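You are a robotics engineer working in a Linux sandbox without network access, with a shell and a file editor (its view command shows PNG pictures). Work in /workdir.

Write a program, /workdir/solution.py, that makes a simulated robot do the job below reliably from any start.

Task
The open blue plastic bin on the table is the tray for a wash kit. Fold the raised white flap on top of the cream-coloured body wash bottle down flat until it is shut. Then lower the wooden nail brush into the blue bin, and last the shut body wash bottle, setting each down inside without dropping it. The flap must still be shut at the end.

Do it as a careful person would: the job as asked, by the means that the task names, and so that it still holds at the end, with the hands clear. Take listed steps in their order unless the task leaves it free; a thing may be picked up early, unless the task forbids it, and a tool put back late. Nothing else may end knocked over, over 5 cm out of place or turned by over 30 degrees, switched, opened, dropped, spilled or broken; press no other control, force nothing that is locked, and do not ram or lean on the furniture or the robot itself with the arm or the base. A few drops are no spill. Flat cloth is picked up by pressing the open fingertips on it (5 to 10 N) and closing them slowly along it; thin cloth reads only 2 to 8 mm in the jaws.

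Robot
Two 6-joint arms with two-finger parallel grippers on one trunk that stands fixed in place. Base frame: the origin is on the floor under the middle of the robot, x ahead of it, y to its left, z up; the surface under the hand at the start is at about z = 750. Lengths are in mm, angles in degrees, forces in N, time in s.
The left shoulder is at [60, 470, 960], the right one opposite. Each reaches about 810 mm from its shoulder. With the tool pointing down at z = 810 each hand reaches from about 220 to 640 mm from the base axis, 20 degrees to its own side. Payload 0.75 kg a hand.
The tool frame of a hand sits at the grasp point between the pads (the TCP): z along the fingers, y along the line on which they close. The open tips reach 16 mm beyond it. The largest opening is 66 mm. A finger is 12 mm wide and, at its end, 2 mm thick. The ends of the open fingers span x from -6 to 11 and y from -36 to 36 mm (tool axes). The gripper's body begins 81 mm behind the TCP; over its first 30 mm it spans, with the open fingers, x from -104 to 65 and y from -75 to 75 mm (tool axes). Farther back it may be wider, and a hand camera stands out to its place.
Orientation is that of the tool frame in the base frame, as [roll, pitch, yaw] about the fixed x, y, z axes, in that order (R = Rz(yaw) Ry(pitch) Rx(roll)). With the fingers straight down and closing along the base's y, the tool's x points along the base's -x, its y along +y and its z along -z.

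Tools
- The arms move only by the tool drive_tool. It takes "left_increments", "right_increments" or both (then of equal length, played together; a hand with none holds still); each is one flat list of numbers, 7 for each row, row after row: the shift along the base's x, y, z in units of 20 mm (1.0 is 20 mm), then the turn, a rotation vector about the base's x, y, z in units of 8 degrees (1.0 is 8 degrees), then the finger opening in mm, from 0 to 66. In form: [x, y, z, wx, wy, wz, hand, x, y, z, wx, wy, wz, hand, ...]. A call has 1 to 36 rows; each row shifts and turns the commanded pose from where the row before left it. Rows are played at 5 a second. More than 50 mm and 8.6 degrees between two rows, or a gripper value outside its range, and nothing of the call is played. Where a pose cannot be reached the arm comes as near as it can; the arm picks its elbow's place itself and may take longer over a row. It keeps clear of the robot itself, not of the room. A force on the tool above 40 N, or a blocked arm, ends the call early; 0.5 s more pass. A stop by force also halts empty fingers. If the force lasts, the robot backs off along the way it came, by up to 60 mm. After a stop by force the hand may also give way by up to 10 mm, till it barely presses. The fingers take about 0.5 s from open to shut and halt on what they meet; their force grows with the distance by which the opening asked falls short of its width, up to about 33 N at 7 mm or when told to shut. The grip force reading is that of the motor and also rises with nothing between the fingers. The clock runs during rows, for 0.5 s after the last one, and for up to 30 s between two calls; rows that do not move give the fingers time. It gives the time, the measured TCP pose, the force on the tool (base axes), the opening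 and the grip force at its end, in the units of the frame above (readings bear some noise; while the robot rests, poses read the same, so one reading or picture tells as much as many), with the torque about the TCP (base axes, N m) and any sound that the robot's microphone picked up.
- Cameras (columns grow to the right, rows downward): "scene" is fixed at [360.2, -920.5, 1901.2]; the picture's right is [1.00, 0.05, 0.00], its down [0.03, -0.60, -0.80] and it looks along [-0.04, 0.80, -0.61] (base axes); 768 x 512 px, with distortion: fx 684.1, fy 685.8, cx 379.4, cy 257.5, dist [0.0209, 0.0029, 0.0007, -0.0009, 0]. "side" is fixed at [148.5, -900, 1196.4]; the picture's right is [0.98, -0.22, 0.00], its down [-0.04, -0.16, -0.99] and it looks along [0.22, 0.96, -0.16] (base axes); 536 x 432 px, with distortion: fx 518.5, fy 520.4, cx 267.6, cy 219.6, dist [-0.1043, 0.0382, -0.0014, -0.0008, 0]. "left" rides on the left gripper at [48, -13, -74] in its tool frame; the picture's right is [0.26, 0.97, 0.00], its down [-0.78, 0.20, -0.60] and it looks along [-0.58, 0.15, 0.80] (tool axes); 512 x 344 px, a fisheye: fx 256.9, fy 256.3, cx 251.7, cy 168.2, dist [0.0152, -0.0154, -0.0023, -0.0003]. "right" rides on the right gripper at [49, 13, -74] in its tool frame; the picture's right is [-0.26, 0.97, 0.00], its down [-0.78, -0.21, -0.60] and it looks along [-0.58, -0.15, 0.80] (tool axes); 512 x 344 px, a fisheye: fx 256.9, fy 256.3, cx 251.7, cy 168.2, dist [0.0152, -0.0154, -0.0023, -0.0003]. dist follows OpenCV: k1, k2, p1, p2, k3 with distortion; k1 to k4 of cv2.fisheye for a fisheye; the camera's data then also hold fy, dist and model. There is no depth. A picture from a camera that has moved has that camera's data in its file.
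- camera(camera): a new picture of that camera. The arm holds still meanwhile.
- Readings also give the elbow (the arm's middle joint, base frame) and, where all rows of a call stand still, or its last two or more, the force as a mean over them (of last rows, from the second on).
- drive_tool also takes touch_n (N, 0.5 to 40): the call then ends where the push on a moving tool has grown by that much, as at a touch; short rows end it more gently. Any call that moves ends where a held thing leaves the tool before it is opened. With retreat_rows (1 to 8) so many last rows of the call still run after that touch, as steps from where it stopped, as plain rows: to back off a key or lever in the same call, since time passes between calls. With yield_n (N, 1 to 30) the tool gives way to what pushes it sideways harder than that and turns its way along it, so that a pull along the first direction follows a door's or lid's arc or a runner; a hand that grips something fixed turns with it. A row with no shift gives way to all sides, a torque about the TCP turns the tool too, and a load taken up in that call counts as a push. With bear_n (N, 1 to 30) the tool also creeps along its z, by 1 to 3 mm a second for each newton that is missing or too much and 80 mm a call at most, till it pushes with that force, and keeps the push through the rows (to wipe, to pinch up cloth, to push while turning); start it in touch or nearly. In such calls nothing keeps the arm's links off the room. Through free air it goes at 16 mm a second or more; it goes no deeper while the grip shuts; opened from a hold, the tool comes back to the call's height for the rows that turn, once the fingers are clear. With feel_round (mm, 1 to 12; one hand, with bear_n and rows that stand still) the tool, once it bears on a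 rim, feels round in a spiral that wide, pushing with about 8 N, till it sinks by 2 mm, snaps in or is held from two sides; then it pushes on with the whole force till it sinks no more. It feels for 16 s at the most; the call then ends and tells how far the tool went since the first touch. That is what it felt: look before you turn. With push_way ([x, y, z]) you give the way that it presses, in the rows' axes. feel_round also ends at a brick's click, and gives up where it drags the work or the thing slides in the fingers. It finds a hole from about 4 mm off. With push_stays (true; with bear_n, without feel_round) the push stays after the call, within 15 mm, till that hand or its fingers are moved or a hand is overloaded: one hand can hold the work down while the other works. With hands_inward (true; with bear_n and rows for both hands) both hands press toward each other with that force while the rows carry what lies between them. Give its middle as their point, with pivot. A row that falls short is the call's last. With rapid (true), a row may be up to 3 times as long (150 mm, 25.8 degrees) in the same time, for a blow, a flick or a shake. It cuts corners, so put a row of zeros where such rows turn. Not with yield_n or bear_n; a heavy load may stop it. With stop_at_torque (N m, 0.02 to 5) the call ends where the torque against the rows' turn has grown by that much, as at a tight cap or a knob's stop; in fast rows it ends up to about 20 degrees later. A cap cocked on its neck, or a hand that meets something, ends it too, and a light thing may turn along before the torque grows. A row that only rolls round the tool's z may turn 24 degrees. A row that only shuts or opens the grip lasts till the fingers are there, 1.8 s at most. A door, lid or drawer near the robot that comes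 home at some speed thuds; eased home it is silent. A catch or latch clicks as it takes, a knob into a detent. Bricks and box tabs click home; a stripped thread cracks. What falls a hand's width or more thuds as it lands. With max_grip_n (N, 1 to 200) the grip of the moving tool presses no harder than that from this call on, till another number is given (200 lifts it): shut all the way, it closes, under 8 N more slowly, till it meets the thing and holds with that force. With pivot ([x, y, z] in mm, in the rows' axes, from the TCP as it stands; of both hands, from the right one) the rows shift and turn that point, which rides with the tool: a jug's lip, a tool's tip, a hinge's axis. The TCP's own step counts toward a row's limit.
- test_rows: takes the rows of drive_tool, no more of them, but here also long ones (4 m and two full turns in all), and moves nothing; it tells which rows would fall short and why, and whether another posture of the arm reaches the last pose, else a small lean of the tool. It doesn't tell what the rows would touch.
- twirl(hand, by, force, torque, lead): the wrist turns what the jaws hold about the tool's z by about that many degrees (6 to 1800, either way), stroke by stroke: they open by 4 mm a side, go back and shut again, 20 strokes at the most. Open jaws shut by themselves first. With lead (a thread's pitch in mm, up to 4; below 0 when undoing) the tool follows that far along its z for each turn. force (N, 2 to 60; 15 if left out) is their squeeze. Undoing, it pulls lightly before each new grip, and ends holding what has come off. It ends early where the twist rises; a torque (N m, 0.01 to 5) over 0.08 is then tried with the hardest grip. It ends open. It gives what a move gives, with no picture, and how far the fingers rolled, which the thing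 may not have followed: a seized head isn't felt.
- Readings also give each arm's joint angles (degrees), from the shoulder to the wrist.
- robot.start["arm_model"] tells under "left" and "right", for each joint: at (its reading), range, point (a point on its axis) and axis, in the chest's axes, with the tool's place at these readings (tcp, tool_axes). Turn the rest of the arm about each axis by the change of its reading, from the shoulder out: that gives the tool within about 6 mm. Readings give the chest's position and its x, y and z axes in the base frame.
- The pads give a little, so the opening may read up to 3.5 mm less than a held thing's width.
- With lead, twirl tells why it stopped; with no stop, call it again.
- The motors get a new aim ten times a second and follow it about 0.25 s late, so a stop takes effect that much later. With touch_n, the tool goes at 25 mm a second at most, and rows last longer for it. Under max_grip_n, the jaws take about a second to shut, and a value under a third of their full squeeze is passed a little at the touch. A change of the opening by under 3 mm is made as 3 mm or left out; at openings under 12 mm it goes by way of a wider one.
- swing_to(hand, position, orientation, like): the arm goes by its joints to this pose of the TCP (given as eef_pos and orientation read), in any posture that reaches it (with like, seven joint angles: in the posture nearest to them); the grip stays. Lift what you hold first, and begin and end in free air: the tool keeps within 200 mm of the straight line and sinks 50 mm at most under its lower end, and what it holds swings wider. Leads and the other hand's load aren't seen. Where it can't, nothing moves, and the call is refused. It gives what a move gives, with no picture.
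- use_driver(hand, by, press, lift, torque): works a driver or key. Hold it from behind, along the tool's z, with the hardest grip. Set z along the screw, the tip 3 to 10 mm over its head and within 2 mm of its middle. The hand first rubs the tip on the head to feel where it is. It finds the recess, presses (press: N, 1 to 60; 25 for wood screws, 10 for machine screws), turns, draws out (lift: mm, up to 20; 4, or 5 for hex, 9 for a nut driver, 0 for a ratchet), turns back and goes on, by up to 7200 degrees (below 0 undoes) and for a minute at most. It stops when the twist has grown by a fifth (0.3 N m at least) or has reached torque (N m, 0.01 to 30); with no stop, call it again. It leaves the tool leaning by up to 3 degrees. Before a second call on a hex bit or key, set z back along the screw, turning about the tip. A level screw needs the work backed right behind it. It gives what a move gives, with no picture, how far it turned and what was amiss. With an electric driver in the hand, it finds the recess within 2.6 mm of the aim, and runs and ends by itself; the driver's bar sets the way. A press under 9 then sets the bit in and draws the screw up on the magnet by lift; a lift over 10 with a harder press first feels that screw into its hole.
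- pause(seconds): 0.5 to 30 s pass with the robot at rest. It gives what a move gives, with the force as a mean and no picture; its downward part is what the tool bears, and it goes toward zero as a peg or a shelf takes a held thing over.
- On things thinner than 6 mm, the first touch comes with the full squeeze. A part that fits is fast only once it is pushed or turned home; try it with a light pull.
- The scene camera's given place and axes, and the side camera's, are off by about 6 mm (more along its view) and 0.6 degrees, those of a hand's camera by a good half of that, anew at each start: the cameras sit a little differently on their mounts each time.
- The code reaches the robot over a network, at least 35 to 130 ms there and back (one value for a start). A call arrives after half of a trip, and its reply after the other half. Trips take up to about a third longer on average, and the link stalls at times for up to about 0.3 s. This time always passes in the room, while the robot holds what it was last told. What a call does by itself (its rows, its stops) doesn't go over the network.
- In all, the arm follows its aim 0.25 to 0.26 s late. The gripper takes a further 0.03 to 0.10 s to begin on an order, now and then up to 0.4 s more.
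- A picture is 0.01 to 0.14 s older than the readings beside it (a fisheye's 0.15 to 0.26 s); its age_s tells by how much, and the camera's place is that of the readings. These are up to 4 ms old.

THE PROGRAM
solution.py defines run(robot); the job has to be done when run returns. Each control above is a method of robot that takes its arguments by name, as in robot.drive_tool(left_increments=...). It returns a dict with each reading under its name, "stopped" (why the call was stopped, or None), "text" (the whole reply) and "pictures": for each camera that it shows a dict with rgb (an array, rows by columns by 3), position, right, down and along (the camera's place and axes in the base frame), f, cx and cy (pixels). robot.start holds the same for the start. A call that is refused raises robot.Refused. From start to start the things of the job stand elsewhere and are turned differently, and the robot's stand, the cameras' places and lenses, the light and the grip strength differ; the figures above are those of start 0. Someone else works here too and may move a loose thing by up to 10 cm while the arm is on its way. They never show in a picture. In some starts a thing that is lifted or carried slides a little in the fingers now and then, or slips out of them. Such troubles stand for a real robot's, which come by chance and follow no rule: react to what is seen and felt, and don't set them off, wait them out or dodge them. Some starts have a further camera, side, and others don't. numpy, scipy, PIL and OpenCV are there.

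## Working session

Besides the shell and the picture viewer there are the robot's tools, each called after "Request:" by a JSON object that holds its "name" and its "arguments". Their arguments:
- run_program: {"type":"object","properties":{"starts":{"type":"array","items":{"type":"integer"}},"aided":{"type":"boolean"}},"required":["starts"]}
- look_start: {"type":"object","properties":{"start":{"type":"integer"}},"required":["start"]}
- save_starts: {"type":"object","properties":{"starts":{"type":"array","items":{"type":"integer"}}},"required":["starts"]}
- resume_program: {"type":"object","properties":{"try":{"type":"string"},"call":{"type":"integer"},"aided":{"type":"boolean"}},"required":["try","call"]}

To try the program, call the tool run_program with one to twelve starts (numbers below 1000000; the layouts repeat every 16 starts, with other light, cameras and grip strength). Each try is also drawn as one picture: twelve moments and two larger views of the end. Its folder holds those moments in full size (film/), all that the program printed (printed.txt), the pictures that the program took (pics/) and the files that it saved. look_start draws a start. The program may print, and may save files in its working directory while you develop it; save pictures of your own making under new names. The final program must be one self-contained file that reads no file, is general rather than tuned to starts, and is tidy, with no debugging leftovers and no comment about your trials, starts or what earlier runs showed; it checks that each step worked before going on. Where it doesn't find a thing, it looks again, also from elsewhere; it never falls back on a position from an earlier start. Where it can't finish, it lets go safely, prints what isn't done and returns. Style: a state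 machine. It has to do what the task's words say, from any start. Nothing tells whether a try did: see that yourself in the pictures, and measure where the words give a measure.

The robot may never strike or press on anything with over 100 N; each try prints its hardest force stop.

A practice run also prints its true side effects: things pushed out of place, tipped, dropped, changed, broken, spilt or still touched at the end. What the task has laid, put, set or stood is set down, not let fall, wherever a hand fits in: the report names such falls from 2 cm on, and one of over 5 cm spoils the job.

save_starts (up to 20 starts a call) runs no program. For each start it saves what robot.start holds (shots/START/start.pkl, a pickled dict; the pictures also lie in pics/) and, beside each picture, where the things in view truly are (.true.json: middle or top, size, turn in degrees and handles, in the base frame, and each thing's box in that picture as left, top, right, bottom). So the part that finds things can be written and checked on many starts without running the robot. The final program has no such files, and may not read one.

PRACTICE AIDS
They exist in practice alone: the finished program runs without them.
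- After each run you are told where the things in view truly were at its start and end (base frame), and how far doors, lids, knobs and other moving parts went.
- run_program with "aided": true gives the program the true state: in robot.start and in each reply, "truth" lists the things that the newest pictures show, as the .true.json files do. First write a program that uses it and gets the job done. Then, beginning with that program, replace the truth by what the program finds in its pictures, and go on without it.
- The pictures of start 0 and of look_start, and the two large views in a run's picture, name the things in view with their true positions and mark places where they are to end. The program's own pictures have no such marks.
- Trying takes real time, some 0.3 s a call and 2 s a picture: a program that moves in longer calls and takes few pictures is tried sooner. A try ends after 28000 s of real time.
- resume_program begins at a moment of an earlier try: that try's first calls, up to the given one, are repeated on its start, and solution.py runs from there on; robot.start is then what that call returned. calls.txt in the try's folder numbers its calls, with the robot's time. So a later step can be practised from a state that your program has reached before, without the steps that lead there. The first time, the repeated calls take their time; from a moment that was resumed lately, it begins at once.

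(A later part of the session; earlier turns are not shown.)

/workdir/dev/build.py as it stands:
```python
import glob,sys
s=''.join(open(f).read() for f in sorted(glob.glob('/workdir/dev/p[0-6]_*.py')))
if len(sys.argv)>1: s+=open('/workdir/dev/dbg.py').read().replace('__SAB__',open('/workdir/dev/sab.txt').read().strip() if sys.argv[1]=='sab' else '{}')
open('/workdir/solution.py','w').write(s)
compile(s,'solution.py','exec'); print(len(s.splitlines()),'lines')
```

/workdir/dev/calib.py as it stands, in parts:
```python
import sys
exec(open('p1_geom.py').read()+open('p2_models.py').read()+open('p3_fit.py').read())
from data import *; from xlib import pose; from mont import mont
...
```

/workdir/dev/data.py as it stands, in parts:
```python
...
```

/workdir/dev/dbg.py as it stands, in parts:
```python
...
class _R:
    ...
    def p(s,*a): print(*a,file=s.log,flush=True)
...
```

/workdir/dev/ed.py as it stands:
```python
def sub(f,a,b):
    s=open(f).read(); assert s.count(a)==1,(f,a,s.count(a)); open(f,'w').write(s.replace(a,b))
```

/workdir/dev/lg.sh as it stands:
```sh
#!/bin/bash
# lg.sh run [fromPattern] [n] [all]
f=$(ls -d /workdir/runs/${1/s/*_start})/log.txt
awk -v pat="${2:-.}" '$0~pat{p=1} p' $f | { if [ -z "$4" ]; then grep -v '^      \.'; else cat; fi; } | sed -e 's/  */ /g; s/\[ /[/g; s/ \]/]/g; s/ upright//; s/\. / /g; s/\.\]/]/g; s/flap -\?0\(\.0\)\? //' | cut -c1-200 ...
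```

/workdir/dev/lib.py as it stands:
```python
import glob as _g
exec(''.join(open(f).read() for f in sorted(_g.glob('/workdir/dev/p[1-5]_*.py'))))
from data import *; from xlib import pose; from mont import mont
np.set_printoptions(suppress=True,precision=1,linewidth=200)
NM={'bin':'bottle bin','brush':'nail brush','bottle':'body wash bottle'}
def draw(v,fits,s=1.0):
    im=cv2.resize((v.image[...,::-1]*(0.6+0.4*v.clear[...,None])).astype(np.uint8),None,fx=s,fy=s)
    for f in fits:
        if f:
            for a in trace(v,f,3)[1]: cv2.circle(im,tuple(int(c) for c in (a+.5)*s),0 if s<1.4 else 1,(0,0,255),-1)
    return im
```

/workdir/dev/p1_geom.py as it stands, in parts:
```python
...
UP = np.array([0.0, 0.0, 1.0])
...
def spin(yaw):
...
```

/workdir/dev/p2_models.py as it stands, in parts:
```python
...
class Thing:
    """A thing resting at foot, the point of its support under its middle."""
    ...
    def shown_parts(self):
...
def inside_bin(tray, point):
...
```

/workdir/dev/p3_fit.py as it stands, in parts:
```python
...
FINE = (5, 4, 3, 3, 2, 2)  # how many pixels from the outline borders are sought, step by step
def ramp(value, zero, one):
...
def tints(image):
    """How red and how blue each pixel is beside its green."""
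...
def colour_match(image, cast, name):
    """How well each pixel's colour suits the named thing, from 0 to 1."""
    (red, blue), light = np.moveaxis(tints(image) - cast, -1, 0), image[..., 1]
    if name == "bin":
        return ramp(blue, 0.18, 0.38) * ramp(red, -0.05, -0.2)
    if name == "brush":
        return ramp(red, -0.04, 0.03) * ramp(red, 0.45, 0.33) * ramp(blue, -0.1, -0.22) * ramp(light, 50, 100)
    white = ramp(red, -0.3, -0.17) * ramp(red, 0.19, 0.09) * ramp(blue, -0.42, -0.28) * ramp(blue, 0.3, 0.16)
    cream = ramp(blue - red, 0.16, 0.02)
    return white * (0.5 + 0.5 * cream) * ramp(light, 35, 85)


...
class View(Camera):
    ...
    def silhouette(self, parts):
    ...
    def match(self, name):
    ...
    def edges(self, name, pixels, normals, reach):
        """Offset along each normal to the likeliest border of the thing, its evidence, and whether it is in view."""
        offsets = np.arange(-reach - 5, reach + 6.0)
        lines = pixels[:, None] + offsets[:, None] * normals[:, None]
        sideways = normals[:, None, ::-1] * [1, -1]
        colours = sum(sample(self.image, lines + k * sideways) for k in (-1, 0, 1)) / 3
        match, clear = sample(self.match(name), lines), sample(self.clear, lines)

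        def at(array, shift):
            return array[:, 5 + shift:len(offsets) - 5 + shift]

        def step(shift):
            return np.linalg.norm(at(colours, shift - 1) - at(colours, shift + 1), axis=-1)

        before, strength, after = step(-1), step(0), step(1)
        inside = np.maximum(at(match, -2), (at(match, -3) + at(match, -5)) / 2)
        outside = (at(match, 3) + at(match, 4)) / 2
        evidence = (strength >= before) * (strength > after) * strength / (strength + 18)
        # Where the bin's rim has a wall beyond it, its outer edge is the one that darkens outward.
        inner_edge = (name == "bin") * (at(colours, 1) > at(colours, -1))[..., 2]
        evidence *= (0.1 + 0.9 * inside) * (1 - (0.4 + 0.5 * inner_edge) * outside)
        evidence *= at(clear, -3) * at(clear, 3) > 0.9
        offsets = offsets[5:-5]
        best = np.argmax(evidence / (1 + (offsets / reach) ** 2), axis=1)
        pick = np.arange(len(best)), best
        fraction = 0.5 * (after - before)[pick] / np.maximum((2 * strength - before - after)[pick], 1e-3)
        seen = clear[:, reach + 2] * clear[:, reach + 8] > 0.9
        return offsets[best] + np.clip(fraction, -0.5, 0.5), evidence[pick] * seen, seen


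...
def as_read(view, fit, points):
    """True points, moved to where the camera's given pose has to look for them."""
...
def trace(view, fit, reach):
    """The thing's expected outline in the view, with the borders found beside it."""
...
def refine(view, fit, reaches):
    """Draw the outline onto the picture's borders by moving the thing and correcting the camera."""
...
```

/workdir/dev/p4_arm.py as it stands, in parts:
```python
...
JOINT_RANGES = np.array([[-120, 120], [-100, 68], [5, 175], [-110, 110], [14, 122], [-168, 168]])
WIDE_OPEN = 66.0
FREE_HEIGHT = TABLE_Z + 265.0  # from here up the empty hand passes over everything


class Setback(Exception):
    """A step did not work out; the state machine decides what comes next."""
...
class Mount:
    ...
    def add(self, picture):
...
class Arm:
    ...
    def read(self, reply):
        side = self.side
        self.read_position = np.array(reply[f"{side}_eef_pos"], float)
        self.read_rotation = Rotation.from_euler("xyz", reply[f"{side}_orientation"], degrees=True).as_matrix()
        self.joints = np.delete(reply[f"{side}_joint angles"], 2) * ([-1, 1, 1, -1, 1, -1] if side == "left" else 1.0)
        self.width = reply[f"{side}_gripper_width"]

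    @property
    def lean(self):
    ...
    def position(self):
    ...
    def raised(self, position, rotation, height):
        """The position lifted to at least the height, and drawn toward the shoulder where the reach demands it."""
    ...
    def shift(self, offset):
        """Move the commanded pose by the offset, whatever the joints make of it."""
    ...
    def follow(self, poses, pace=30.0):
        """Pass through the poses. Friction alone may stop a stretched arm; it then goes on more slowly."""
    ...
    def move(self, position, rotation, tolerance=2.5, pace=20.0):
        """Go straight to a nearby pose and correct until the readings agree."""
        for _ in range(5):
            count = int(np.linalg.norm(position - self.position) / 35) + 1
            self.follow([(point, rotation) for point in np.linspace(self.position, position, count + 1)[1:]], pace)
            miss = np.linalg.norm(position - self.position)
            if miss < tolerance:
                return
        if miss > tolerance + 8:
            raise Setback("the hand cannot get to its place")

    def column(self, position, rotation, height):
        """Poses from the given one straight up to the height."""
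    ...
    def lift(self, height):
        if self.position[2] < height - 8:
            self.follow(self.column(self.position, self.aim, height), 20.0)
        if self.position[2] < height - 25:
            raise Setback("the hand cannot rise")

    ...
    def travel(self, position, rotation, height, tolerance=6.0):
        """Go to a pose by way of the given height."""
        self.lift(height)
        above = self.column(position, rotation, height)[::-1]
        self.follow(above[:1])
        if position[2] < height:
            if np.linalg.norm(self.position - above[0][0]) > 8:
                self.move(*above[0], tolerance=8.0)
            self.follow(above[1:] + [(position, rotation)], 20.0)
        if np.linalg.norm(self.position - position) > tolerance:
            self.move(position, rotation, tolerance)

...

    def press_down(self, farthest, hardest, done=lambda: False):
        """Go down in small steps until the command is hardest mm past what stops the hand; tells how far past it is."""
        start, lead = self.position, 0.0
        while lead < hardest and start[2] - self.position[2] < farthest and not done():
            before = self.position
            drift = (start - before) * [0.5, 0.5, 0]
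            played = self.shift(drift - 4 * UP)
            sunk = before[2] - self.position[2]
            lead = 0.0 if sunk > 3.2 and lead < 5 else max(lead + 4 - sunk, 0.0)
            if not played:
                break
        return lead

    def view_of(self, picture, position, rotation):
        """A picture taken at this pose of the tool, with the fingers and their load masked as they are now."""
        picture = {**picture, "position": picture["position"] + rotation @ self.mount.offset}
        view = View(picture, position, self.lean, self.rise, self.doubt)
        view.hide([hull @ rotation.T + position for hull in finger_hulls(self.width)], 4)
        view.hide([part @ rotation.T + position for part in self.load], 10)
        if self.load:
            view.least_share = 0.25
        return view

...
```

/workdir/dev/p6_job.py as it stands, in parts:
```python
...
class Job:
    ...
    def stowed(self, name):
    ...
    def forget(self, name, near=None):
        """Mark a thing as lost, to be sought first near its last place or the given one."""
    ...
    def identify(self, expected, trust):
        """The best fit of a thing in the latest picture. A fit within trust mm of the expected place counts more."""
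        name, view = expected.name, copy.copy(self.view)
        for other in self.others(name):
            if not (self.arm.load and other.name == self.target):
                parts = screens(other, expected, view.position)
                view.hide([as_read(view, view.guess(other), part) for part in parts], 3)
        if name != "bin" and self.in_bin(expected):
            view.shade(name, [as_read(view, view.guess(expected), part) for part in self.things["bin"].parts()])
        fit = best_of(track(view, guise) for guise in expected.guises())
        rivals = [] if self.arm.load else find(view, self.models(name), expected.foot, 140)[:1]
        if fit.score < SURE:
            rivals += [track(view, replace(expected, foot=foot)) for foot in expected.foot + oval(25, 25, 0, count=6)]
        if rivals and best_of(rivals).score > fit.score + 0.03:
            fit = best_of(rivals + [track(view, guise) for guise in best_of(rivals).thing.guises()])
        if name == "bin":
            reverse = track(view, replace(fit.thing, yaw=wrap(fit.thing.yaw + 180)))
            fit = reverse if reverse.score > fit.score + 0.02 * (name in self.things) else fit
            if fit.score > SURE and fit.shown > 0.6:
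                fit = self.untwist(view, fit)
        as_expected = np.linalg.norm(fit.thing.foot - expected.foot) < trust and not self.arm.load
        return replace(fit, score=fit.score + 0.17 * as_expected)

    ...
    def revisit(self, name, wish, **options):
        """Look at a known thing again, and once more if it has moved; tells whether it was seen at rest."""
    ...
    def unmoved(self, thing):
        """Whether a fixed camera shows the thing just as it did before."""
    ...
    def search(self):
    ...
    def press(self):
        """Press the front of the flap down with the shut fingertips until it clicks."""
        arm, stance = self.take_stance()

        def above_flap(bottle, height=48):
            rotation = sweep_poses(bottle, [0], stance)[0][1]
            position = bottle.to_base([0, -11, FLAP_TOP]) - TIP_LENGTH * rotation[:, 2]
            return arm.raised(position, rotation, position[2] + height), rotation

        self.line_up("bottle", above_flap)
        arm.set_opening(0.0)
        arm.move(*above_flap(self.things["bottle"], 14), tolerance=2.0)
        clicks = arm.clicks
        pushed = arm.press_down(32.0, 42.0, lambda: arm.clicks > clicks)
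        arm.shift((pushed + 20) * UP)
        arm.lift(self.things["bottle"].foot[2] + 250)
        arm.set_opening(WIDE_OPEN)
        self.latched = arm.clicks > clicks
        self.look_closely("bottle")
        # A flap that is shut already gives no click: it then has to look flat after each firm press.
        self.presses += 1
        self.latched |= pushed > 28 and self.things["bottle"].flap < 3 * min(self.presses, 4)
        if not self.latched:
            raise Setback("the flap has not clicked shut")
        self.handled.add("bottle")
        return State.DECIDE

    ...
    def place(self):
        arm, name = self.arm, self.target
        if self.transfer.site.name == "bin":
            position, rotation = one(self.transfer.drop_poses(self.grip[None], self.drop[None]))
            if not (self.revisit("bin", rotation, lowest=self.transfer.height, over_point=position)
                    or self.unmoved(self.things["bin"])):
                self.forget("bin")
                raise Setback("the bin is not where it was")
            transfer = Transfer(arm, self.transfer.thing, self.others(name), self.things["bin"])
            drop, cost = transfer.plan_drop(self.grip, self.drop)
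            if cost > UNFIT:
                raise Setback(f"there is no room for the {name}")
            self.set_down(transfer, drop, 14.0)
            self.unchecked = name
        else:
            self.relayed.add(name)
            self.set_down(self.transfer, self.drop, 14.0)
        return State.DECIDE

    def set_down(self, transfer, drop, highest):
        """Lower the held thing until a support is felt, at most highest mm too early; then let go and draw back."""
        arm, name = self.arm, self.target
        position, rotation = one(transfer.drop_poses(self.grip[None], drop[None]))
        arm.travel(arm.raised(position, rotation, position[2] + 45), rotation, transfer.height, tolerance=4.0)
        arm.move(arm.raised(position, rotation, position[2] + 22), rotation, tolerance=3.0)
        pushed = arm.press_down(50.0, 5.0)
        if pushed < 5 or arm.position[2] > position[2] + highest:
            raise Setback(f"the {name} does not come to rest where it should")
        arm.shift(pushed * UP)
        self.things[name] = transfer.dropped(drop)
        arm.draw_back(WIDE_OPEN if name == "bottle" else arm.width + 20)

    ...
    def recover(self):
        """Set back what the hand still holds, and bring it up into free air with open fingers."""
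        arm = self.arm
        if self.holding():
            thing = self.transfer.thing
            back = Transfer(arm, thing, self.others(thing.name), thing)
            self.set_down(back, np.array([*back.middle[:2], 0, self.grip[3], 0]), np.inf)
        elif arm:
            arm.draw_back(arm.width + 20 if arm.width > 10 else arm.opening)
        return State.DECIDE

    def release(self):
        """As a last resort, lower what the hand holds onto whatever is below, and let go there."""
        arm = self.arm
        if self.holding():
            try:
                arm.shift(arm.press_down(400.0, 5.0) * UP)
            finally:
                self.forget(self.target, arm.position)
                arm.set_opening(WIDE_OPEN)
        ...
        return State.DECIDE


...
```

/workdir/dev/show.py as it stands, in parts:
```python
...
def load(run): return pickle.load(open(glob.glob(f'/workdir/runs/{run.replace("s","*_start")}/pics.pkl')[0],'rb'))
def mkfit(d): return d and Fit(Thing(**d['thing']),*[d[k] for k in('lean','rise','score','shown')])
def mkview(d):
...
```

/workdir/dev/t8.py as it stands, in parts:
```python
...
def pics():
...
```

```bash
cd /workdir/dev; cl() { sed -e 's/  */ /g; s/\[ /[/g; s/ \]/]/g; s/ upright//; s/\. / /g; s/\.\]/]/g; s/flap -\?0\(\.0\)\? //; s/w 3[0-9.]* //; s/ax \[[^]]*\] //' | cut -c1-175; }; for r in 46 57; do f=../runs/017_start$r/log.txt; n=$(grep -n "SETBACK" $f | head -1 | cut -d: -f1); sed -n "$((n-11)),$((n+12))p" $f | cl; echo; done
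```

```text
SET_DOWN brush call 57 t 117
 .58 t119 r n9 d[-80.9 109.4 -28.5] at [409 53.3 1008.6] F [-2 -3 4] held [7 9.7 -11.6] tilt 9 z 973.0 rerr 1.3 s566
 .59 t123 r n17 d[21.5 30.9 -177.4] at [428.5 82.2 829.4] F [-0 0 4] held [6.5 10.8 -11.4] tilt 9 z 794.0 rerr 0.3 s558
 .60 t125 r n4 d[7.4 6.8 7.5] at [435.9 87.3 833.6] F [-15 -22 1] held [7.1 10.7 -11.6] tilt 9 z 797.0 rerr 0.8 s564
 .61 t126 r n4 d[-2.2 3.1 -21.9] at [433.4 91.7 816.7] F [-1 -1 4] held [6.6 11.3 -10.7] tilt 10 z 780.0 rerr 0.9 s565
 .62 t127 r n3 d[-0.7 -6.6 -12.2] at [432 86.1 805.4] F [4 4 5] held [6 10.9 -11.4] tilt 8 z 770.0 rerr 0.8 s564
 .63 t128 r n3 d[3.9 5.8 9.2] at [435.2 87.6 807.4] F [-14 -18 3] held [6.8 11.4 -11.4] tilt 9 z 771.0 rerr 0.5 s565
 .64 t130 r n4 d[0.1 6.5 30.4] at [435.4 94 818.6] F [-6 -9 -5] held [6.6 11 -10.6] tilt 10 z 782.0 rerr 0.8 s568
 .65 t131 r n3 d[-0.9 -7.7 -13.2] at [433.3 87.6 805.2] F [16 22 -5] held [6.7 11.4 -11.2] tilt 9 z 769.0 rerr 0.7 s564
 .66 t132 r n2 d[0 0 -4] at [433.1 87.7 803.7] F [14 20 -5] held [6.9 11.3 -11.7] tilt 9 z 767.0 rerr 0.8 s563
 .67 t133 r n2 d[0.1 -0.1 -4] at [433.4 88.1 803.8] F [12 16 -3] held [6.6 10.9 -10.8] tilt 9 z 767.0 rerr 0.9 s562
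 ** SETBACK Setback('the brush does not come to rest where it should')
 ** SETBACK Setback('the brush does not come to rest where it should')
RECOVER brush call 67 t 133
SET_DOWN brush call 67 t 133
 .68 t137 r n16 d[-27.2 -37.6 209.2] at [410.4 57.8 1001.1] F [-0 0 -10] held [7.6 9.2 -12.1] tilt 8 z 966.0 rerr 1.1 s568
 .69 t139 r n8 d[74.6 -122.7 3.8] at [484.9 -63.4 1015.1] F [7 7 -4] held [11.1 -0.6 -14.1] tilt 3 z 982.0 rerr 1.5 s563
 .70 t143 r n17 d[27.5 30.4 -211.7] at [510.6 -38.8 826.6] F [3 3 4] held [10.4 0.8 -14.6] tilt 2 z 794.0 rerr 0.5 s549
 .71 t144 r n3 d[3.5 8.4 4.7] at [513.4 -33.6 826.7] F [-16 -19 0] held [9.6 1.6 -14.7] tilt 2 z 794.0 rerr 0.4 s554
 .72 t145 r n3 d[-0.4 -1.6 -24.4] at [515.1 -32.8 806.2] F [4 4 4] held [9.9 0.8 -14.2] tilt 2 z 773.0 rerr 0.6 s553
 .73 t146 r n2 d[0 0 -4] at [514.4 -33.1 801.1] F [-1 -2 4] held [9.6 1.1 -14.1] tilt 2 z 768.0 rerr 0.5 s552
 .74 t147 r n2 d[0.4 0.2 -4] at [514.2 -32.8 797.3] F [-1 -2 4] held [9.8 1.8 -14.3] tilt 2 z 764.0 rerr 0.5 s552
 .75 t148 r n2 d[0.4 0 -4] at [513.9 -33.1 792] F [-1 -1 4] held [10.1 1.1 -14] tilt 2 z 759.0 rerr 0.5 s552
 .76 t149 r n2 d[0.6 0.2 -4] at [514 -33 788.3] F [-4 -4 4] held [10 1 -14.3] tilt 2 z 756.0 rerr 0.5 s552

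 .131 t253 l n15 d[169.9 113.6 18.9] at [413.6 139.9 1090.2] F [17 -14 5] held [-6.6 7.1 -84.2] tilt 8 z 914.0 rerr 3.8 s491
 see#22 bin z1094 s0.52 sh0.65 [621.3 110.8 750] yaw 48 lean [1.4 3.6 -0.6] rise -0.1 err [-7.7 -0.2] -0.0
 plan left bin [-6.6 50.2 -17 0 0] 1.6
SET_DOWN bottle call 132 t 253
 .133 t256 l n11 d[150.9 6.8 -29.2] at [559.4 148.9 1070.1] F [-23 11 -10] held [0.6 5.1 -86.1] tilt 2 z 895.0 rerr 0.4 s559
 .134 t259 l n10 d[16.3 -9.7 -105.3] at [575.3 140.9 970.9] F [5 -2 6] held [1.7 2.1 -84.9] tilt 2 z 797.0 rerr 1.2 s531
 .135 t260 l n3 d[4.8 -2.1 1.7] at [579.5 141 966.5] F [-23 12 -6] held [1.5 4 -85.5] tilt 2 z 792.0 rerr 0.4 s537
 .136 t261 l n3 d[-2.5 -1.4 -23.9] at [578.1 138.3 948.1] F [4 -3 4] held [0.9 1.7 -85.1] tilt 2 z 774.0 rerr 1.0 s529
 .137 t262 l n3 d[2.9 2.3 1.3] at [578.7 140.9 943.8] F [-23 11 -4] held [1.3 4.1 -85.8] tilt 2 z 769.0 rerr 0.4 s530
 .138 t263 l n2 d[0 0 -4] at [579.9 140.7 943.6] F [-5 2 1] held [1.1 3.3 -85.6] tilt 2 z 770.0 rerr 0.3 s530
 .139 t264 l n2 d[-0.6 0.1 -4] at [581 140.2 943] F [5 -2 4] held [2 3.8 -85] tilt 2 z 769.0 rerr 0.5 s530
 ** SETBACK Setback('the bottle does not come to rest where it should')
 ** SETBACK Setback('the bottle does not come to rest where it should')
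RECOVER bottle call 139 t 264
SET_DOWN bottle call 139 t 264
 .140 t268 l n14 d[-20.8 12.9 157.7] at [565.4 148.7 1066.3] F [-1 0 -13] held [-0.4 5.3 -86.3] tilt 3 z 890.0 rerr 1.1 s564
 .141 t272 l n16 d[-330.1 -118.3 3.1] at [237.2 29.5 1085.7] F [-4 6 -12] held [1.8 11.5 -77.7] tilt 3 z 918.0 rerr 4.9 s570
 .142 t273 l n4 d[3.3 1.4 -9.8] at [240.4 30.6 1075.7] F [18 -25 7] held [6.6 10.4 -78.7] tilt 1 z 909.0 rerr 0.7 s562
 .143 t276 l n11 d[8.8 -15 -126.8] at [245.2 21.2 970.7] F [3 -3 5] held [4.8 7.8 -76.7] tilt 1 z 806.0 rerr 0.7 s527
 .144 t277 l n3 d[2.5 -7.2 -1.3] at [246.2 16.1 963.5] F [-14 20 -7] held [3.8 7.9 -76.5] tilt 1 z 798.0 rerr 1.0 s531
 .145 t278 l n3 d[3.1 3.1 -25.8] at [248.6 17 944.5] F [2 -4 4] held [4.4 8 -76.5] tilt 1 z 780.0 rerr 0.3 s525
 .146 t280 l n3 d[-1.1 -2 -1.4] at [247.7 15.2 939] F [3 -6 3] held [3.3 7.8 -76] tilt 1 z 774.0 rerr 0.8 s524
 .147 t281 l n3 d[3.3 1.5 19.9] at [248.8 18.4 940.4] F [-5 5 -10] held [4.2 8.6 -76.4] tilt 0 z 776.0 rerr 0.6 s525
 .148 t282 l n2 d[0 0 -4] at [249 18.1 940.7] F [3 -4 -4] held [4 7.9 -76.7] tilt 0 z 776.0 rerr 0.5 s525
```

```bash
cd /workdir/dev; cat > t11.py <<'EOF'
import re,glob,numpy as np,sys
np.set_printoptions(suppress=True,precision=1,linewidth=200)
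rx=re.compile(r'\.(\d+) t\d+ (\w) n(\d+) d\[([^\]]*)\] at \[([^\]]*)\] F \[([^\]]*)\].*held \[([^\]]*)\] tilt (\d+) z ([\d.]+).* s(\d+)')
seqs=[]
for f in sorted(glob.glob('../runs/01[1-9]_*/log.txt')):
    cur=None
    for l in open(f):
        if l[0].isupper():
            cur=None
            if l.startswith('SET_DOWN'): cur=dict(f=f[8:19],name=l.split()[1],rows=[]); seqs.append(cur)
        m=rx.search(l)
        if m and cur is not None:
            v=lambda i:np.array(m[i].split(),float)
            cur['rows'].append((m[2],v(4),v(5),v(6),float(m[9]),int(m[10])))
free=[];con=[]
for s in seqs:
    R=s['rows']; st=[i for i,r in enumerate(R) if abs(r[1][2]+4)<.01]
    if not st: continue
    a=st[0]; h=R[a][0]; sh=np.array([60,470 if h=='l' else -470]); reach=np.linalg.norm(R[a][2][:2]-sh)
    zl=R[st[-1]][4]
    print(s['f'],s['name'][:2],'r%d s%d'%(reach,R[a][5]),'z%d'%zl,'F%d|'%R[a-1][3][2],' '.join('%.0f:%d'%(R[i-1][2][2]-R[i][2][2],R[i][3][2]) for i in st)) if len(sys.argv)>1 or zl>757 else None
    for i in range(len(R)):
        if R[i][4]>758 and R[i][1][2]<-3: free.append((reach,R[i][3][2],s['name']=='bottle'))
free=np.array(free)
for lo,hi in((0,300),(300,380),(380,460),(460,540),(540,800)):
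    for b in(0,1):
        x=free[(free[:,0]>=lo)&(free[:,0]<hi)&(free[:,2]==b),1]
        if len(x): print(lo,hi,b,len(x),np.percentile(x,[5,50,90,99,100]))
print(len(seqs))
EOF
python3 t11.py; python3 t11.py a | grep '^017' | cut -c1-120
```

```text
014_start42 bo r332 s327 z775 F4| 4:4 4:4 5:4 4:4 4:4 4:5 4:4 3:8 2:16 0:30
016_start54 bo r260 s268 z781 F4| 3:4 4:5 4:6 4:4 4:5 4:5 1:18 1:37
017_start46 br r670 s563 z767 F-5| 2:-5 -0:-3
017_start50 br r623 s564 z771 F0| 5:2 1:4 2:5
017_start57 bo r615 s530 z769 F-4| 0:1 1:4
017_start57 bo r489 s525 z775 F-10| -0:-4 1:0
0 300 0 41 [4. 7. 7. 8. 8.]
0 300 1 73 [ 3.   4.   6.  23.3 37. ]
300 380 0 92 [2.  6.  7.  7.1 8. ]
300 380 1 83 [ 3.   4.   5.  18.5 30. ]
380 460 0 25 [-1.  5.  6.  6.  6.]
380 460 1 42 [-9.7  4.   5.   5.6  6. ]
460 540 0 51 [-8.5  5.   6.   6.   6. ]
460 540 1 20 [-10.2   3.    5.    6.6   7. ]
540 800 0 83 [-7.9  4.   5.   6.2  7. ]
540 800 1 68 [-11.3   4.    5.    6.    6. ]
104
017_start33 br r291 s281 z754 F2| 2:5 3:6 3:6 4:6 4:7 4:6 4:8 4:8 4:8 2:14 0:26
017_start33 bo r230 s285 z754 F4| 5:5 4:4 4:4 5:4 4:4 4:5 2:17 1:21
017_start35 br r429 s435 z754 F4| 3:5 4:6 4:6 3:7 4:6 2:10 1:15
017_start35 bo r458 s497 z754 F4| 4:4 4:4 3:3 4:3 4:4 4:4 4:7 0:12 -0:17
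017_start36 br r545 s525 z753 F2| 4:3 3:4 3:5 3:5 4:6 4:4 2:8 1:10
017_start36 bo r571 s556 z754 F-7| 1:4 5:3 5:4 4:4 4:3 2:4 3:4 1:11 0:13
017_start37 br r478 s485 z754 F5| 4:6 4:4 5:5 3:5 4:5 5:4 1:7 2:7 3:11
017_start37 bo r544 s557 z754 F2| 4:4 4:4 4:4 5:4 3:11 -0:10
017_start40 br r356 s344 z754 F6| 3:6 4:5 4:6 4:6 4:7 1:11 3:15 0:21
017_start40 bo r356 s396 z754 F3| 4:4 4:4 3:5 4:4 4:4 4:7 0:17 0:22
017_start44 br r704 s582 z752 F3| 2:5 4:4 3:4 3:4 3:4 7:4 4:5 2:8 -0:6
017_start44 bo r628 s541 z754 F3| 2:4 5:4 3:3 4:3 4:1 3:3 2:6 0:9
017_start45 br r402 s395 z754 F5| 4:5 5:6 3:4 5:6 4:5 2:6 4:8 3:11 0:18 0:22
017_start45 bo r398 s440 z754 F4| 4:5 4:4 4:4 5:3 4:6 0:16 0:20
017_start46 br r670 s563 z767 F-5| 2:-5 -0:-3
017_start46 br r630 s552 z750 F4| 5:4 4:4 5:4 4:4 4:4 2:7 0:9
017_start46 br r345 s289 z752 F7| 5:6 4:6 4:8 4:6 4:7 2:8 4:10 4:8 1:15 0:20
017_start46 bo r273 s325 z754 F3| 3:4 4:5 4:4 4:5 4:6 4:5 0:16 0:28
017_start47 br r510 s507 z753 F5| 5:5 3:5 4:5 4:5 3:6 3:6 1:8 5:8 3:10 0:12 0:18
017_start47 bo r426 s455 z754 F5| 3:4 4:4 4:4 5:4 4:5 4:4 2:10 0:17
017_start48 br r315 s319 z754 F0| 3:5 4:5 2:6 4:7 4:6 4:6 3:9 3:15 1:20
017_start48 bo r242 s309 z754 F5| 3:5 4:6 4:6 4:5 3:6 2:15 0:21
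017_start50 br r486 s513 z749 F5| 5:4 3:4 3:5 3:4 5:4 4:6 0:12 2:14
017_start50 br r623 s564 z771 F0| 5:2 1:4 2:5
017_start50 bo r459 s491 z750 F4| 4:3 4:4 5:4 4:3 3:3 3:2 0:14 0:18
017_start57 br r573 s548 z750 F5| 4:5 3:5 4:5 5:5 5:5 1:7 2:9
017_start57 br r696 s587 z752 F2| 3:4 6:4 4:3 4:4 1:4 2:5 4:4 2:4 0:7
017_start57 bo r615 s530 z769 F-4| 0:1 1:4
017_start57 bo r489 s525 z775 F-10| -0:-4 1:0
017_start57 bo r621 s528 z754 F4| 4:5 4:4 4:4 5:4 1:8 0:10
```

```bash
cd /workdir/dev; cat > t12.py <<'EOF'
import re,glob,pickle,numpy as np
from lib import *
np.set_printoptions(suppress=True,precision=0,linewidth=200)
out={'brush':[],'bottle':[]}
for d in sorted(glob.glob('../runs/01[1-9]_*')):
    try: P=pickle.load(open(d+'/pics.pkl','rb'))
    except Exception: continue
    L=open(d+'/log.txt').read().split('\n')
    for i,l in enumerate(L):
        m=re.match(r'\s+plan (\w+) bin \[([^\]]*)\]',l)
        if not m or not L[i+1].startswith('SET_DOWN'): continue
        name=L[i+1].split()[1]; drop=np.array(m[2].split(),float)
        k=[int(re.search(r'see#(\d+)',x)[1]) for x in L[:i] if 'see#' in x][-1]
        nxt=[x for x in L[i+2:] if x[:1].isupper()]
        if not nxt or not nxt[0].startswith('INSPECT') or k+1>=len(P) or not P[k]['held'] or P[k-1]['held']: continue
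        f=P[k]['fit']; new=f['thing']; old=P[k]['known']; T=P[k+1]['truth']
        if not T: continue
        tb=T['bottle bin']; tt=T[NM[name]]
        if tt['tilt']>20: continue
        want=np.array(tb['centre'][:2])+(spin(tb['yaw'])@[*drop[:2],0])[:2]
        e=np.array(tt['centre'][:2])-want; sh=(new['foot']-old['foot'])[:2]
        out[name].append((f['score'],f['shown'],*e,*(e-sh),d[8:19]))
for n,v in out.items():
    a=np.array([x[:6] for x in v]); en,eo=np.hypot(a[:,2],a[:,3]),np.hypot(a[:,4],a[:,5]); eh=np.hypot(*(a[:,2:4]+a[:,4:6]).T)/2
    print(n,len(a),'new',np.percentile(en,[50,90,100]),'old',np.percentile(eo,[50,90,100]),'mean of both',np.percentile(eh,[50,90,100]))
    for j in np.argsort(-np.maximum(en,eo))[:7]: print('   ',v[j][6],'s%.2f sh%.2f'%tuple(a[j,:2]),a[j,2:4],a[j,4:6])
EOF
python3 t12.py; grep -h -B1 "heard.*click" ../runs/01[1-7]_*/log.txt | grep -v "^--" | sed -n 's/.*F \[\([^]]*\)\].*/\1/p' | awk 'NR%2==1{print $3}' | sort -n | tr '\n' ' '
```

```text
brush 33 new [ 6. 13. 24.] old [ 7. 14. 18.] mean of both [ 5. 12. 19.]
    017_start33 s0.72 sh0.41 [ -8. -22.] [-16.  -6.]
    011_start12 s0.66 sh0.34 [ 12. -14.] [  8. -15.]
    017_start50 s0.68 sh0.40 [ -7. -14.] [ -8. -12.]
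    012_start23 s0.73 sh0.35 [-0. -7.] [-13.  -6.]
    012_start19 s0.64 sh0.39 [-6. 11.] [-7. 11.]
    012_start29 s0.73 sh0.41 [ 6. -2.] [  2. -12.]
    012_start27 s0.79 sh0.36 [0. 3.] [ 8. -9.]
bottle 30 new [ 5. 11. 15.] old [ 5. 11. 17.] mean of both [ 4. 11. 14.]
    013_start38 s0.71 sh0.59 [7. 3.] [ 0. 17.]
    012_start26 s0.74 sh0.36 [ -7. -10.] [ -3. -15.]
    013_start42 s0.74 sh0.42 [-13.   7.] [-10.  -8.]
    017_start33 s0.61 sh0.27 [-12.  -8.] [-8. -7.]
    016_start58 s0.74 sh0.61 [-11.  -1.] [-11.  -1.]
    012_start22 s0.73 sh0.30 [-11.   3.] [-8.  1.]
    011_start9 s0.55 sh0.62 [-10.   4.] [-4.  6.]
5. 7. 7. 7. 8. 8. 9. 10. 11. 11. 12. 12. 12. 13. 14. 14. 14. 14. 14. 17. 17. 18. 18. 18. 18. 19. 20. 20. 20. 21. 21. 22. 22. 22. 22. 23. 23. 24. 25. 
```

```bash
cd /workdir/dev; python3 - <<'EOF'
import re,glob
rx=re.compile(r'd\[([^\]]*)\] at \[([^\]]*)\] F \[([^\]]*)\]')
o=[]
for f in sorted(glob.glob('../runs/01[1-9]_*/log.txt')):
    st=''
    for l in open(f):
        if l[0].isupper(): st=l.split()[0]
        m=rx.search(l)
        if m:
            d,F=[[float(x) for x in m[i].split()] for i in(1,3)]
            if st not in('PRESS','SET_DOWN','RELEASE'): o.append((F[2],st,f[8:19],l.split()[0]))
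print(len(o)); print(sorted(o)[::-1][:22])
EOF
cat show.py; python3 show.py 400 017s57:1 2 3 27 017s50:8 9 24 25 017s33:20
```

```text
2221
[(13.0, 'PICK', '013_start43', '.93'), (12.0, 'RECOVER', '013_start43', '.94'), (10.0, 'SEARCH', '017_start57', '.10'), (10.0, 'SEARCH', '017_start36', '.1'), (10.0, 'SEARCH', '017_start35', '.1'), (10.0, 'SEARCH', '014_start43', '.1'), (10.0, 'SEARCH', '013_start43', '.1'), (10.0, 'SEARCH', '012_start20', '.1'), (10.0, 'SEARCH', '011_start0/', '.15'), (10.0, 'PICK', '017_start45', '.78'), (10.0, 'PICK', '014_start42', '.140'), (9.0, 'SEARCH', '017_start50', '.1'), (9.0, 'SEARCH', '017_start44', '.1'), (9.0, 'SEARCH', '014_start38', '.192'), (9.0, 'PICK', '017_start50', '.80'), (9.0, 'PICK', '017_start40', '.90'), (9.0, 'PICK', '011_start0/', '.62'), (8.0, 'SEARCH', '017_start57', '.6'), (8.0, 'SEARCH', '017_start57', '.2'), (8.0, 'SEARCH', '017_start50', '.7'), (8.0, 'SEARCH', '017_start50', '.177'), (8.0, 'SEARCH', '017_start47', '.2')]
from lib import *
import sys
def load(run): return pickle.load(open(glob.glob(f'/workdir/runs/{run.replace("s","*_start")}/pics.pkl')[0],'rb'))
def mkfit(d): return d and Fit(Thing(**d['thing']),*[d[k] for k in('lean','rise','score','shown')])
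def mkview(d):
    p,R=d['tool']; v=View({**d['pic'],'position':d['pic']['position']+R@d.get('mount',np.zeros(3))},p,d['lean'],d['rise'],d.get('doubt',2.))
    v.hide([h@R.T+p for h in finger_hulls(d['width'])],4); v.hide([h@R.T+p for h in d.get('load',[])],10)
    if d.get('load'): v.least_share=.25
    return v
if __name__=='__main__':
    ims=[]; w=int(sys.argv[1]); run=None
    for a in sys.argv[2:]:
        if ':' in a: run,a=a.split(':'); P=load(run)
        d=P[int(a)]; v=mkview(d); f=mkfit(d['fit'])
        im=draw(v,[f]); cv2.putText(im,f"{run}#{a} {f.score if f else 0:.2f}",(2,335),0,.6,(0,255,0),2); ims.append(im)
    mont(ims,max(1,1540//w),'../pics/m.png',w)
```

View /workdir/pics/m.png

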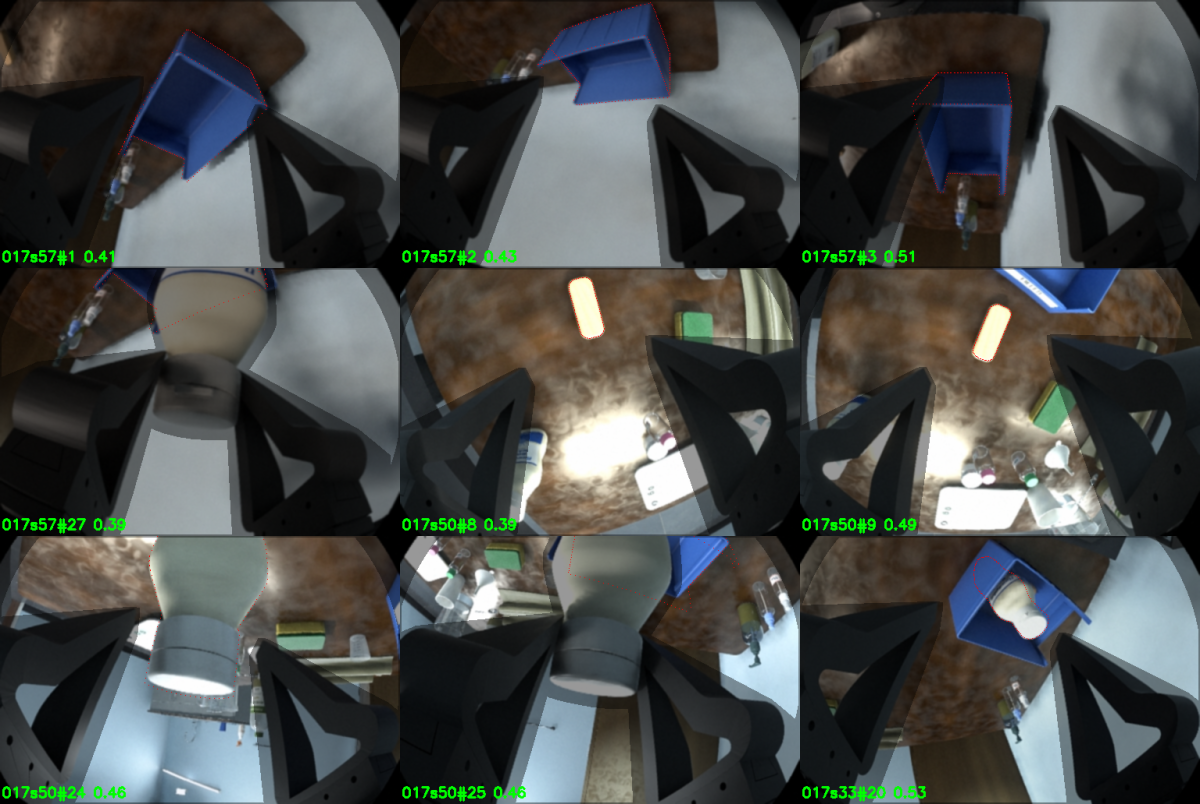

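```bash
cd /workdir/dev; python3 - <<'EOF'
from ed import sub
sub('p4_arm.py','''        self.width = reply[f"{side}_gripper_width"]
''','''        self.width = reply[f"{side}_gripper_width"]
        self.support = reply[f"{side}_wrist_force"][2]  # the upward force on the tool, with the joints' friction
''')
s=open('p4_arm.py').read(); a=s.index('    def press_down('); b=s.index('    def view_of(')
open('p4_arm.py','w').write(s[:a]+'''    def press_down(self, farthest, hardest, done=lambda: False):
        """Go down in small steps until the hand stalls and pushes with hardest N more than friction; then ease off.

        Tells whether it came to that push.
        """
        start, lead, friction, firm = self.position, 0.0, 6.0, False
        while not (firm or done()) and start[2] - self.position[2] < farthest and lead < 80:
            before = self.position
            self.shift((start - before) * [0.5, 0.5, 0] - 4 * UP)
            sunk = before[2] - self.position[2]
            lead = max(lead + 4 - sunk, 0.0)  # how far the command lies past what stops the hand
            if sunk > 3.2 and self.support < friction + 3:
                lead, friction = 0.0, np.clip(self.support, 5.5, friction + 1)
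            firm = lead > 4 and self.support > friction + hardest
        self.shift(lead * UP)
        return firm

'''+s[b:])
sub('p4_arm.py','''        """Go straight to a nearby pose and correct until the readings agree."""
''','''        """Go straight to a nearby pose and correct until the readings agree within the tolerance, axis by axis."""
''')
sub('p4_arm.py','''            miss = np.linalg.norm(position - self.position)
            if miss < tolerance:
                return
        if miss > tolerance + 8:
            raise Setback("the hand cannot get to its place")
''','''            miss = position - self.position
            if np.linalg.norm(miss / tolerance) < 1:
                return
            if miss[2] < -4 and self.support > BLOCKED:
                raise Setback("something is in the hand's way")
        if np.linalg.norm(miss / np.add(tolerance, 8)) > 1:
            raise Setback("the hand cannot get to its place")
''')
sub('p4_arm.py','''WIDE_OPEN = 66.0
''','''WIDE_OPEN = 66.0
BLOCKED = 15.0  # an upward force that friction does not explain
''')
sub('p4_arm.py','''        if self.position[2] < height - 8:
            self.follow(self.column(self.position, self.aim, height), 20.0)
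        if self.position[2] < height - 25:
''','''        for shortfall in (8, 14, 20):
            if self.position[2] < height - shortfall:
                self.follow(self.column(self.position, self.aim, height), 20.0)
        if self.position[2] < height - 25:
''')
sub('p4_arm.py','''        if np.linalg.norm(self.position - position) > tolerance:
''','''        if np.linalg.norm((self.position - position) / tolerance) > 1:
''')
sub('p6_job.py','''        pushed = arm.press_down(32.0, 42.0, lambda: arm.clicks > clicks)
        arm.shift((pushed + 20) * UP)
''','''        firm = arm.press_down(32.0, 27.0, lambda: arm.clicks > clicks)
        arm.shift(20 * UP)
''')
sub('p6_job.py','self.latched |= pushed > 28 and','self.latched |= firm and')
sub('p6_job.py','''        arm.travel(arm.raised(position, rotation, position[2] + 45), rotation, transfer.height, tolerance=4.0)
        arm.move(arm.raised(position, rotation, position[2] + 22), rotation, tolerance=3.0)
        pushed = arm.press_down(50.0, 5.0)
        if pushed < 5 or arm.position[2] > position[2] + highest:
            raise Setback(f"the {name} does not come to rest where it should")
        arm.shift(pushed * UP)
''','''        arm.travel(arm.raised(position, rotation, position[2] + 45), rotation, transfer.height, tolerance=(4, 4, 12))
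        arm.move(arm.raised(position, rotation, position[2] + 22), rotation, tolerance=(3.5, 3.5, 12))
        if not arm.press_down(55.0, 3.5) or arm.position[2] > position[2] + highest:
            raise Setback(f"the {name} does not come to rest where it should")
''')
sub('p6_job.py','''                arm.shift(arm.press_down(400.0, 5.0) * UP)
''','''                arm.press_down(400.0, 5.0)
''')
sub('p6_job.py','''            if not (self.revisit("bin", rotation, lowest=self.transfer.height, over_point=position)
                    or self.unmoved(self.things["bin"])):
                self.forget("bin")
                raise Setback("the bin is not where it was")
''','''            known = dict(self.things)
            if not self.revisit("bin", rotation, lowest=self.transfer.height, over_point=position):
                self.things = known  # the load hides too much of the bin
                if not self.unmoved(known["bin"]):
                    self.forget("bin")
                    raise Setback("the bin is not where it was")
''')
sub('p6_job.py','''        if name == "bin":
            reverse =''','''        if name == "bin" and not self.arm.load:
            reverse =''')
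sub('p6_job.py','''            self.set_down(back, np.array([*back.middle[:2], 0, self.grip[3], 0]), np.inf)
''','''            self.set_down(back, np.array([*back.middle[:2], 0, self.grip[3], 0]), np.inf)
            self.unchecked = "brush" if self.stowed("brush") else None
''')
EOF
python3 build.py dbg; ./lg.sh 017s57 SEARCH 6; python3 - <<'EOF'
from show import *
for run,i in(('017s50',8),('017s50',9),('017s57',1),('017s57',2),('017s57',3)):
    d=load(run)[i]; v=mkview(d); f=mkfit(d['fit'])
    ins=v.silhouette([as_read(v,f,p) for p in f.thing.shown_parts()])*v.clear>0
    pts,pix,nor,_,off,ev,seen=trace(v,f,3)
    print(run,i,'rgb',np.median(v.image[ins],0),'tints',np.median(tints(v.image)[ins],0).round(2),'match %.2f'%v.match(f.thing.name)[ins].mean(),'ev %.2f'%ev[seen].mean(),'off rms %.2f'%np.sqrt(np.average(off**2,weights=ev+1e-9)),f.lean,f.rise)
EOF
```

```text
1722 lines
SEARCH bottle call 0 t 0
 see#0 bottle z1024 s0.95 sh0.83 [244.9 14.3 750] yaw -72 flap 107 lean [2.9 2.6 0] rise -0.1 err [-9.1 -8.7] 0.8
SEARCH bin call 3 t 10
 see#1 bin z1031 s0.41 sh0.75 [618.3 100.9 750] yaw 49 lean [0.9 4.5 0] rise -4.2 err [-10.7 -10.1] 0.8
 see#2 bin z1083 s0.43 sh0.99 [617.4 92.4 750] yaw 47 lean [2 3.3 0] rise -0.2 err [-11.6 -18.6] -1.3
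 see#3 bin z1040 s0.51 sh0.76 [623.2 108.4 750] yaw 48 lean [0.8 4.6 -0.6] rise -1.2 err [-5.8 -2.6] -0.3
017s50 8 rgb [254.4 254.3 217.6] tints [ 0.  -0.2] match 0.33 ev 0.50 off rms 0.22 [-0.8 -0.4  0. ] 0.9817269097860184
017s50 9 rgb [254.3 254.2 215.6] tints [ 0.  -0.2] match 0.39 ev 0.56 off rms 0.52 [-0.6 -0.5  0. ] 3.510714661665891
017s57 1 rgb [24.5 35.3 66.5] tints [-0.4  0.5] match 0.94 ev 0.46 off rms 0.63 [0.9 4.5 0. ] -4.210761440610603
017s57 2 rgb [ 43.1  65.8 114.8] tints [-0.4  0.5] match 0.93 ev 0.48 off rms 0.72 [2.  3.3 0. ] -0.1900034996774028
017s57 3 rgb [17.2 28.8 57.9] tints [-0.4  0.6] match 0.96 ev 0.54 off rms 0.46 [ 0.8  4.6 -0.6] -1.2300004706711296
```

```bash
cd /workdir/dev; cat > t13.py <<'EOF'
from show import *
from multiprocessing import Pool
def work(p):
    out=[]
    for i,d in enumerate(pickle.load(open(p,'rb'))):
        f=mkfit(d['fit']); T=d['truth'].get(NM[d['name']])
        if not f or not T or d['held']: continue
        v=mkview(d); err=np.linalg.norm(f.thing.foot[:2]-T['centre'][:2])
        inbin=d['name']!='bin' and 'bin' in d['things'] and inside_bin(Thing(**d['things']['bin']),f.thing.foot)
        if inbin: continue
        g=refine(v,f,FINE); ins=v.silhouette([as_read(v,f,q) for q in f.thing.shown_parts()])*v.clear>0
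        if ins.any(): out.append((p[8:19],i,d['name'],f.thing.rest,err,g.score,g.shown,np.median(v.image[ins],0),v.match(d['name'])[ins].mean(),np.linalg.norm(g.thing.foot-f.thing.foot)))
    return out
if __name__=='__main__':
    np.set_printoptions(precision=2,suppress=True,linewidth=200)
    with Pool(8) as P: R=sum(P.map(work,sorted(glob.glob('../runs/01[1-9]_*/pics.pkl')+glob.glob('../runs/0[2-9]?_*/pics.pkl'))),[])
    for n in NM:
        t=[r for r in R if r[2]==n and r[4]<22 and r[3]=='upright' and not r[0].startswith(('014_start38','013_start39'))]; fa=[r for r in R if r[2]==n and r[4]>40]
        print(n,len(t),'true',np.percentile([r[5] for r in t],[0,1,5,25,50]),'moved',np.percentile([r[9] for r in t],[50,99,100]),'false',np.sort([r[5] for r in fa])[::-1][:5])
        for r in sorted(t,key=lambda r:r[5])[:6]: print('   ',r[0],r[1],'s%.2f sh%.2f'%r[5:7],r[7].round(),'m%.2f'%r[8])
    print('brightest brush',sorted([tuple(r[7].round().tolist()) for r in R if r[2]=='brush' and r[4]<22],key=lambda c:-c[2])[:6])
EOF
nproc; time python3 t13.py; python3 - <<'EOF'
from ed import sub
sub('p3_fit.py','''    if name == "brush":
        return ramp(red''','''    if name == "brush":
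        bleached = 0.08 * ramp(image[..., 0], 240, 252)  # overexposure takes the tint out of the wood
        red, blue = red + bleached, blue - bleached
        return ramp(red''')
sub('p3_fit.py','''        evidence = (strength >= before) * (strength > after) * strength / (strength + 18)
''','''        faint = np.clip(0.14 * at(colours, -2).max(-1), 10, 18)
        evidence = (strength >= before) * (strength > after) * strength / (strength + faint)
''')
EOF
python3 build.py dbg; python3 t13.py
```

```text
2
bin 115 true [0.31 0.38 0.43 0.52 0.57] moved [0.01 1.41 1.47] false [0.48]
    012_start17 1 s0.31 sh0.94 [27. 44. 81.] m0.94
    017_start35 18 s0.37 sh0.95 [21. 32. 53.] m0.65
    017_start57 1 s0.41 sh0.75 [24. 35. 67.] m0.94
    012_start30 1 s0.42 sh0.86 [19. 30. 62.] m0.91
    017_start47 20 s0.42 sh0.97 [27. 41. 72.] m0.73
    017_start57 2 s0.43 sh0.98 [ 43.  66. 115.] m0.93
brush 216 true [0.15 0.33 0.49 0.64 0.76] moved [0.   0.76 1.56] false [0.26 0.1  0.1  0.08 0.07]
    012_start19 10 s0.15 sh0.37 [206. 170. 128.] m0.90
    017_start50 8 s0.22 sh1.00 [254. 254. 218.] m0.33
    017_start50 9 s0.32 sh1.00 [254. 254. 216.] m0.39
    012_start31 5 s0.37 sh1.00 [254. 225. 163.] m0.91
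    012_start31 4 s0.39 sh1.00 [254. 249. 186.] m0.78
    012_start30 2 s0.40 sh1.00 [222. 185. 136.] m0.92
bottle 357 true [0.29 0.36 0.41 0.58 0.67] moved [0.03 2.8  4.51] false [0.46 0.44 0.44 0.42 0.4 ]
    017_start50 24 s0.29 sh0.63 [112. 127. 125.] m0.73
    017_start50 23 s0.34 sh0.60 [124. 141. 142.] m0.82
    013_start42 20 s0.35 sh1.00 [118. 132. 142.] m0.75
    012_start22 16 s0.35 sh1.00 [126. 135. 139.] m0.85
    011_start2/ 22 s0.36 sh0.65 [107. 115. 106.] m0.89
    012_start17 21 s0.36 sh1.00 [96. 96. 91.] m0.85
brightest brush [(254.0, 254.0, 218.0), (254.0, 254.0, 216.0), (254.0, 245.0, 194.0), (254.0, 244.0, 193.0), (254.0, 253.0, 193.0), (254.0, 251.0, 192.0)]
1725 lines
bin 115 true [0.37 0.42 0.47 0.56 0.62] moved [0.09 1.7  1.83] false [0.49]
    012_start17 1 s0.37 sh0.94 [27. 44. 81.] m0.94
    017_start35 18 s0.41 sh0.95 [21. 32. 53.] m0.65
    011_start0/ 1 s0.45 sh0.92 [34. 49. 92.] m0.89
    017_start57 1 s0.46 sh0.75 [24. 35. 67.] m0.94
    012_start30 1 s0.46 sh0.86 [19. 30. 62.] m0.91
    017_start47 20 s0.46 sh0.97 [27. 41. 72.] m0.73
brush 216 true [0.16 0.41 0.51 0.67 0.77] moved [0.01 2.3  8.81] false [0.26 0.1  0.1  0.08 0.08]
    012_start19 10 s0.16 sh0.37 [206. 170. 128.] m0.90
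    012_start31 5 s0.38 sh1.00 [254. 225. 163.] m0.92
    012_start30 2 s0.40 sh1.00 [222. 185. 136.] m0.92
    012_start31 3 s0.42 sh1.00 [231. 185. 130.] m0.93
    012_start31 12 s0.44 sh1.00 [254. 211. 155.] m0.93
    012_start31 6 s0.45 sh0.93 [217. 174. 122.] m0.92
bottle 357 true [0.28 0.36 0.42 0.59 0.69] moved [0.03 2.78 4.84] false [0.46 0.44 0.44 0.42 0.4 ]
    017_start50 24 s0.28 sh0.63 [112. 127. 125.] m0.73
    017_start50 23 s0.34 sh0.60 [124. 141. 142.] m0.82
    013_start42 20 s0.35 sh1.00 [118. 132. 142.] m0.75
    012_start22 16 s0.36 sh1.00 [126. 135. 139.] m0.85
    011_start2/ 22 s0.37 sh0.65 [107. 115. 106.] m0.89
    012_start24 17 s0.38 sh0.95 [143. 152. 144.] m0.88
brightest brush [(254.0, 254.0, 218.0), (254.0, 254.0, 216.0), (254.0, 245.0, 194.0), (254.0, 244.0, 193.0), (254.0, 253.0, 193.0), (254.0, 251.0, 192.0)]
real	0m25.810s
user	0m44.328s
sys	0m3.959s
```

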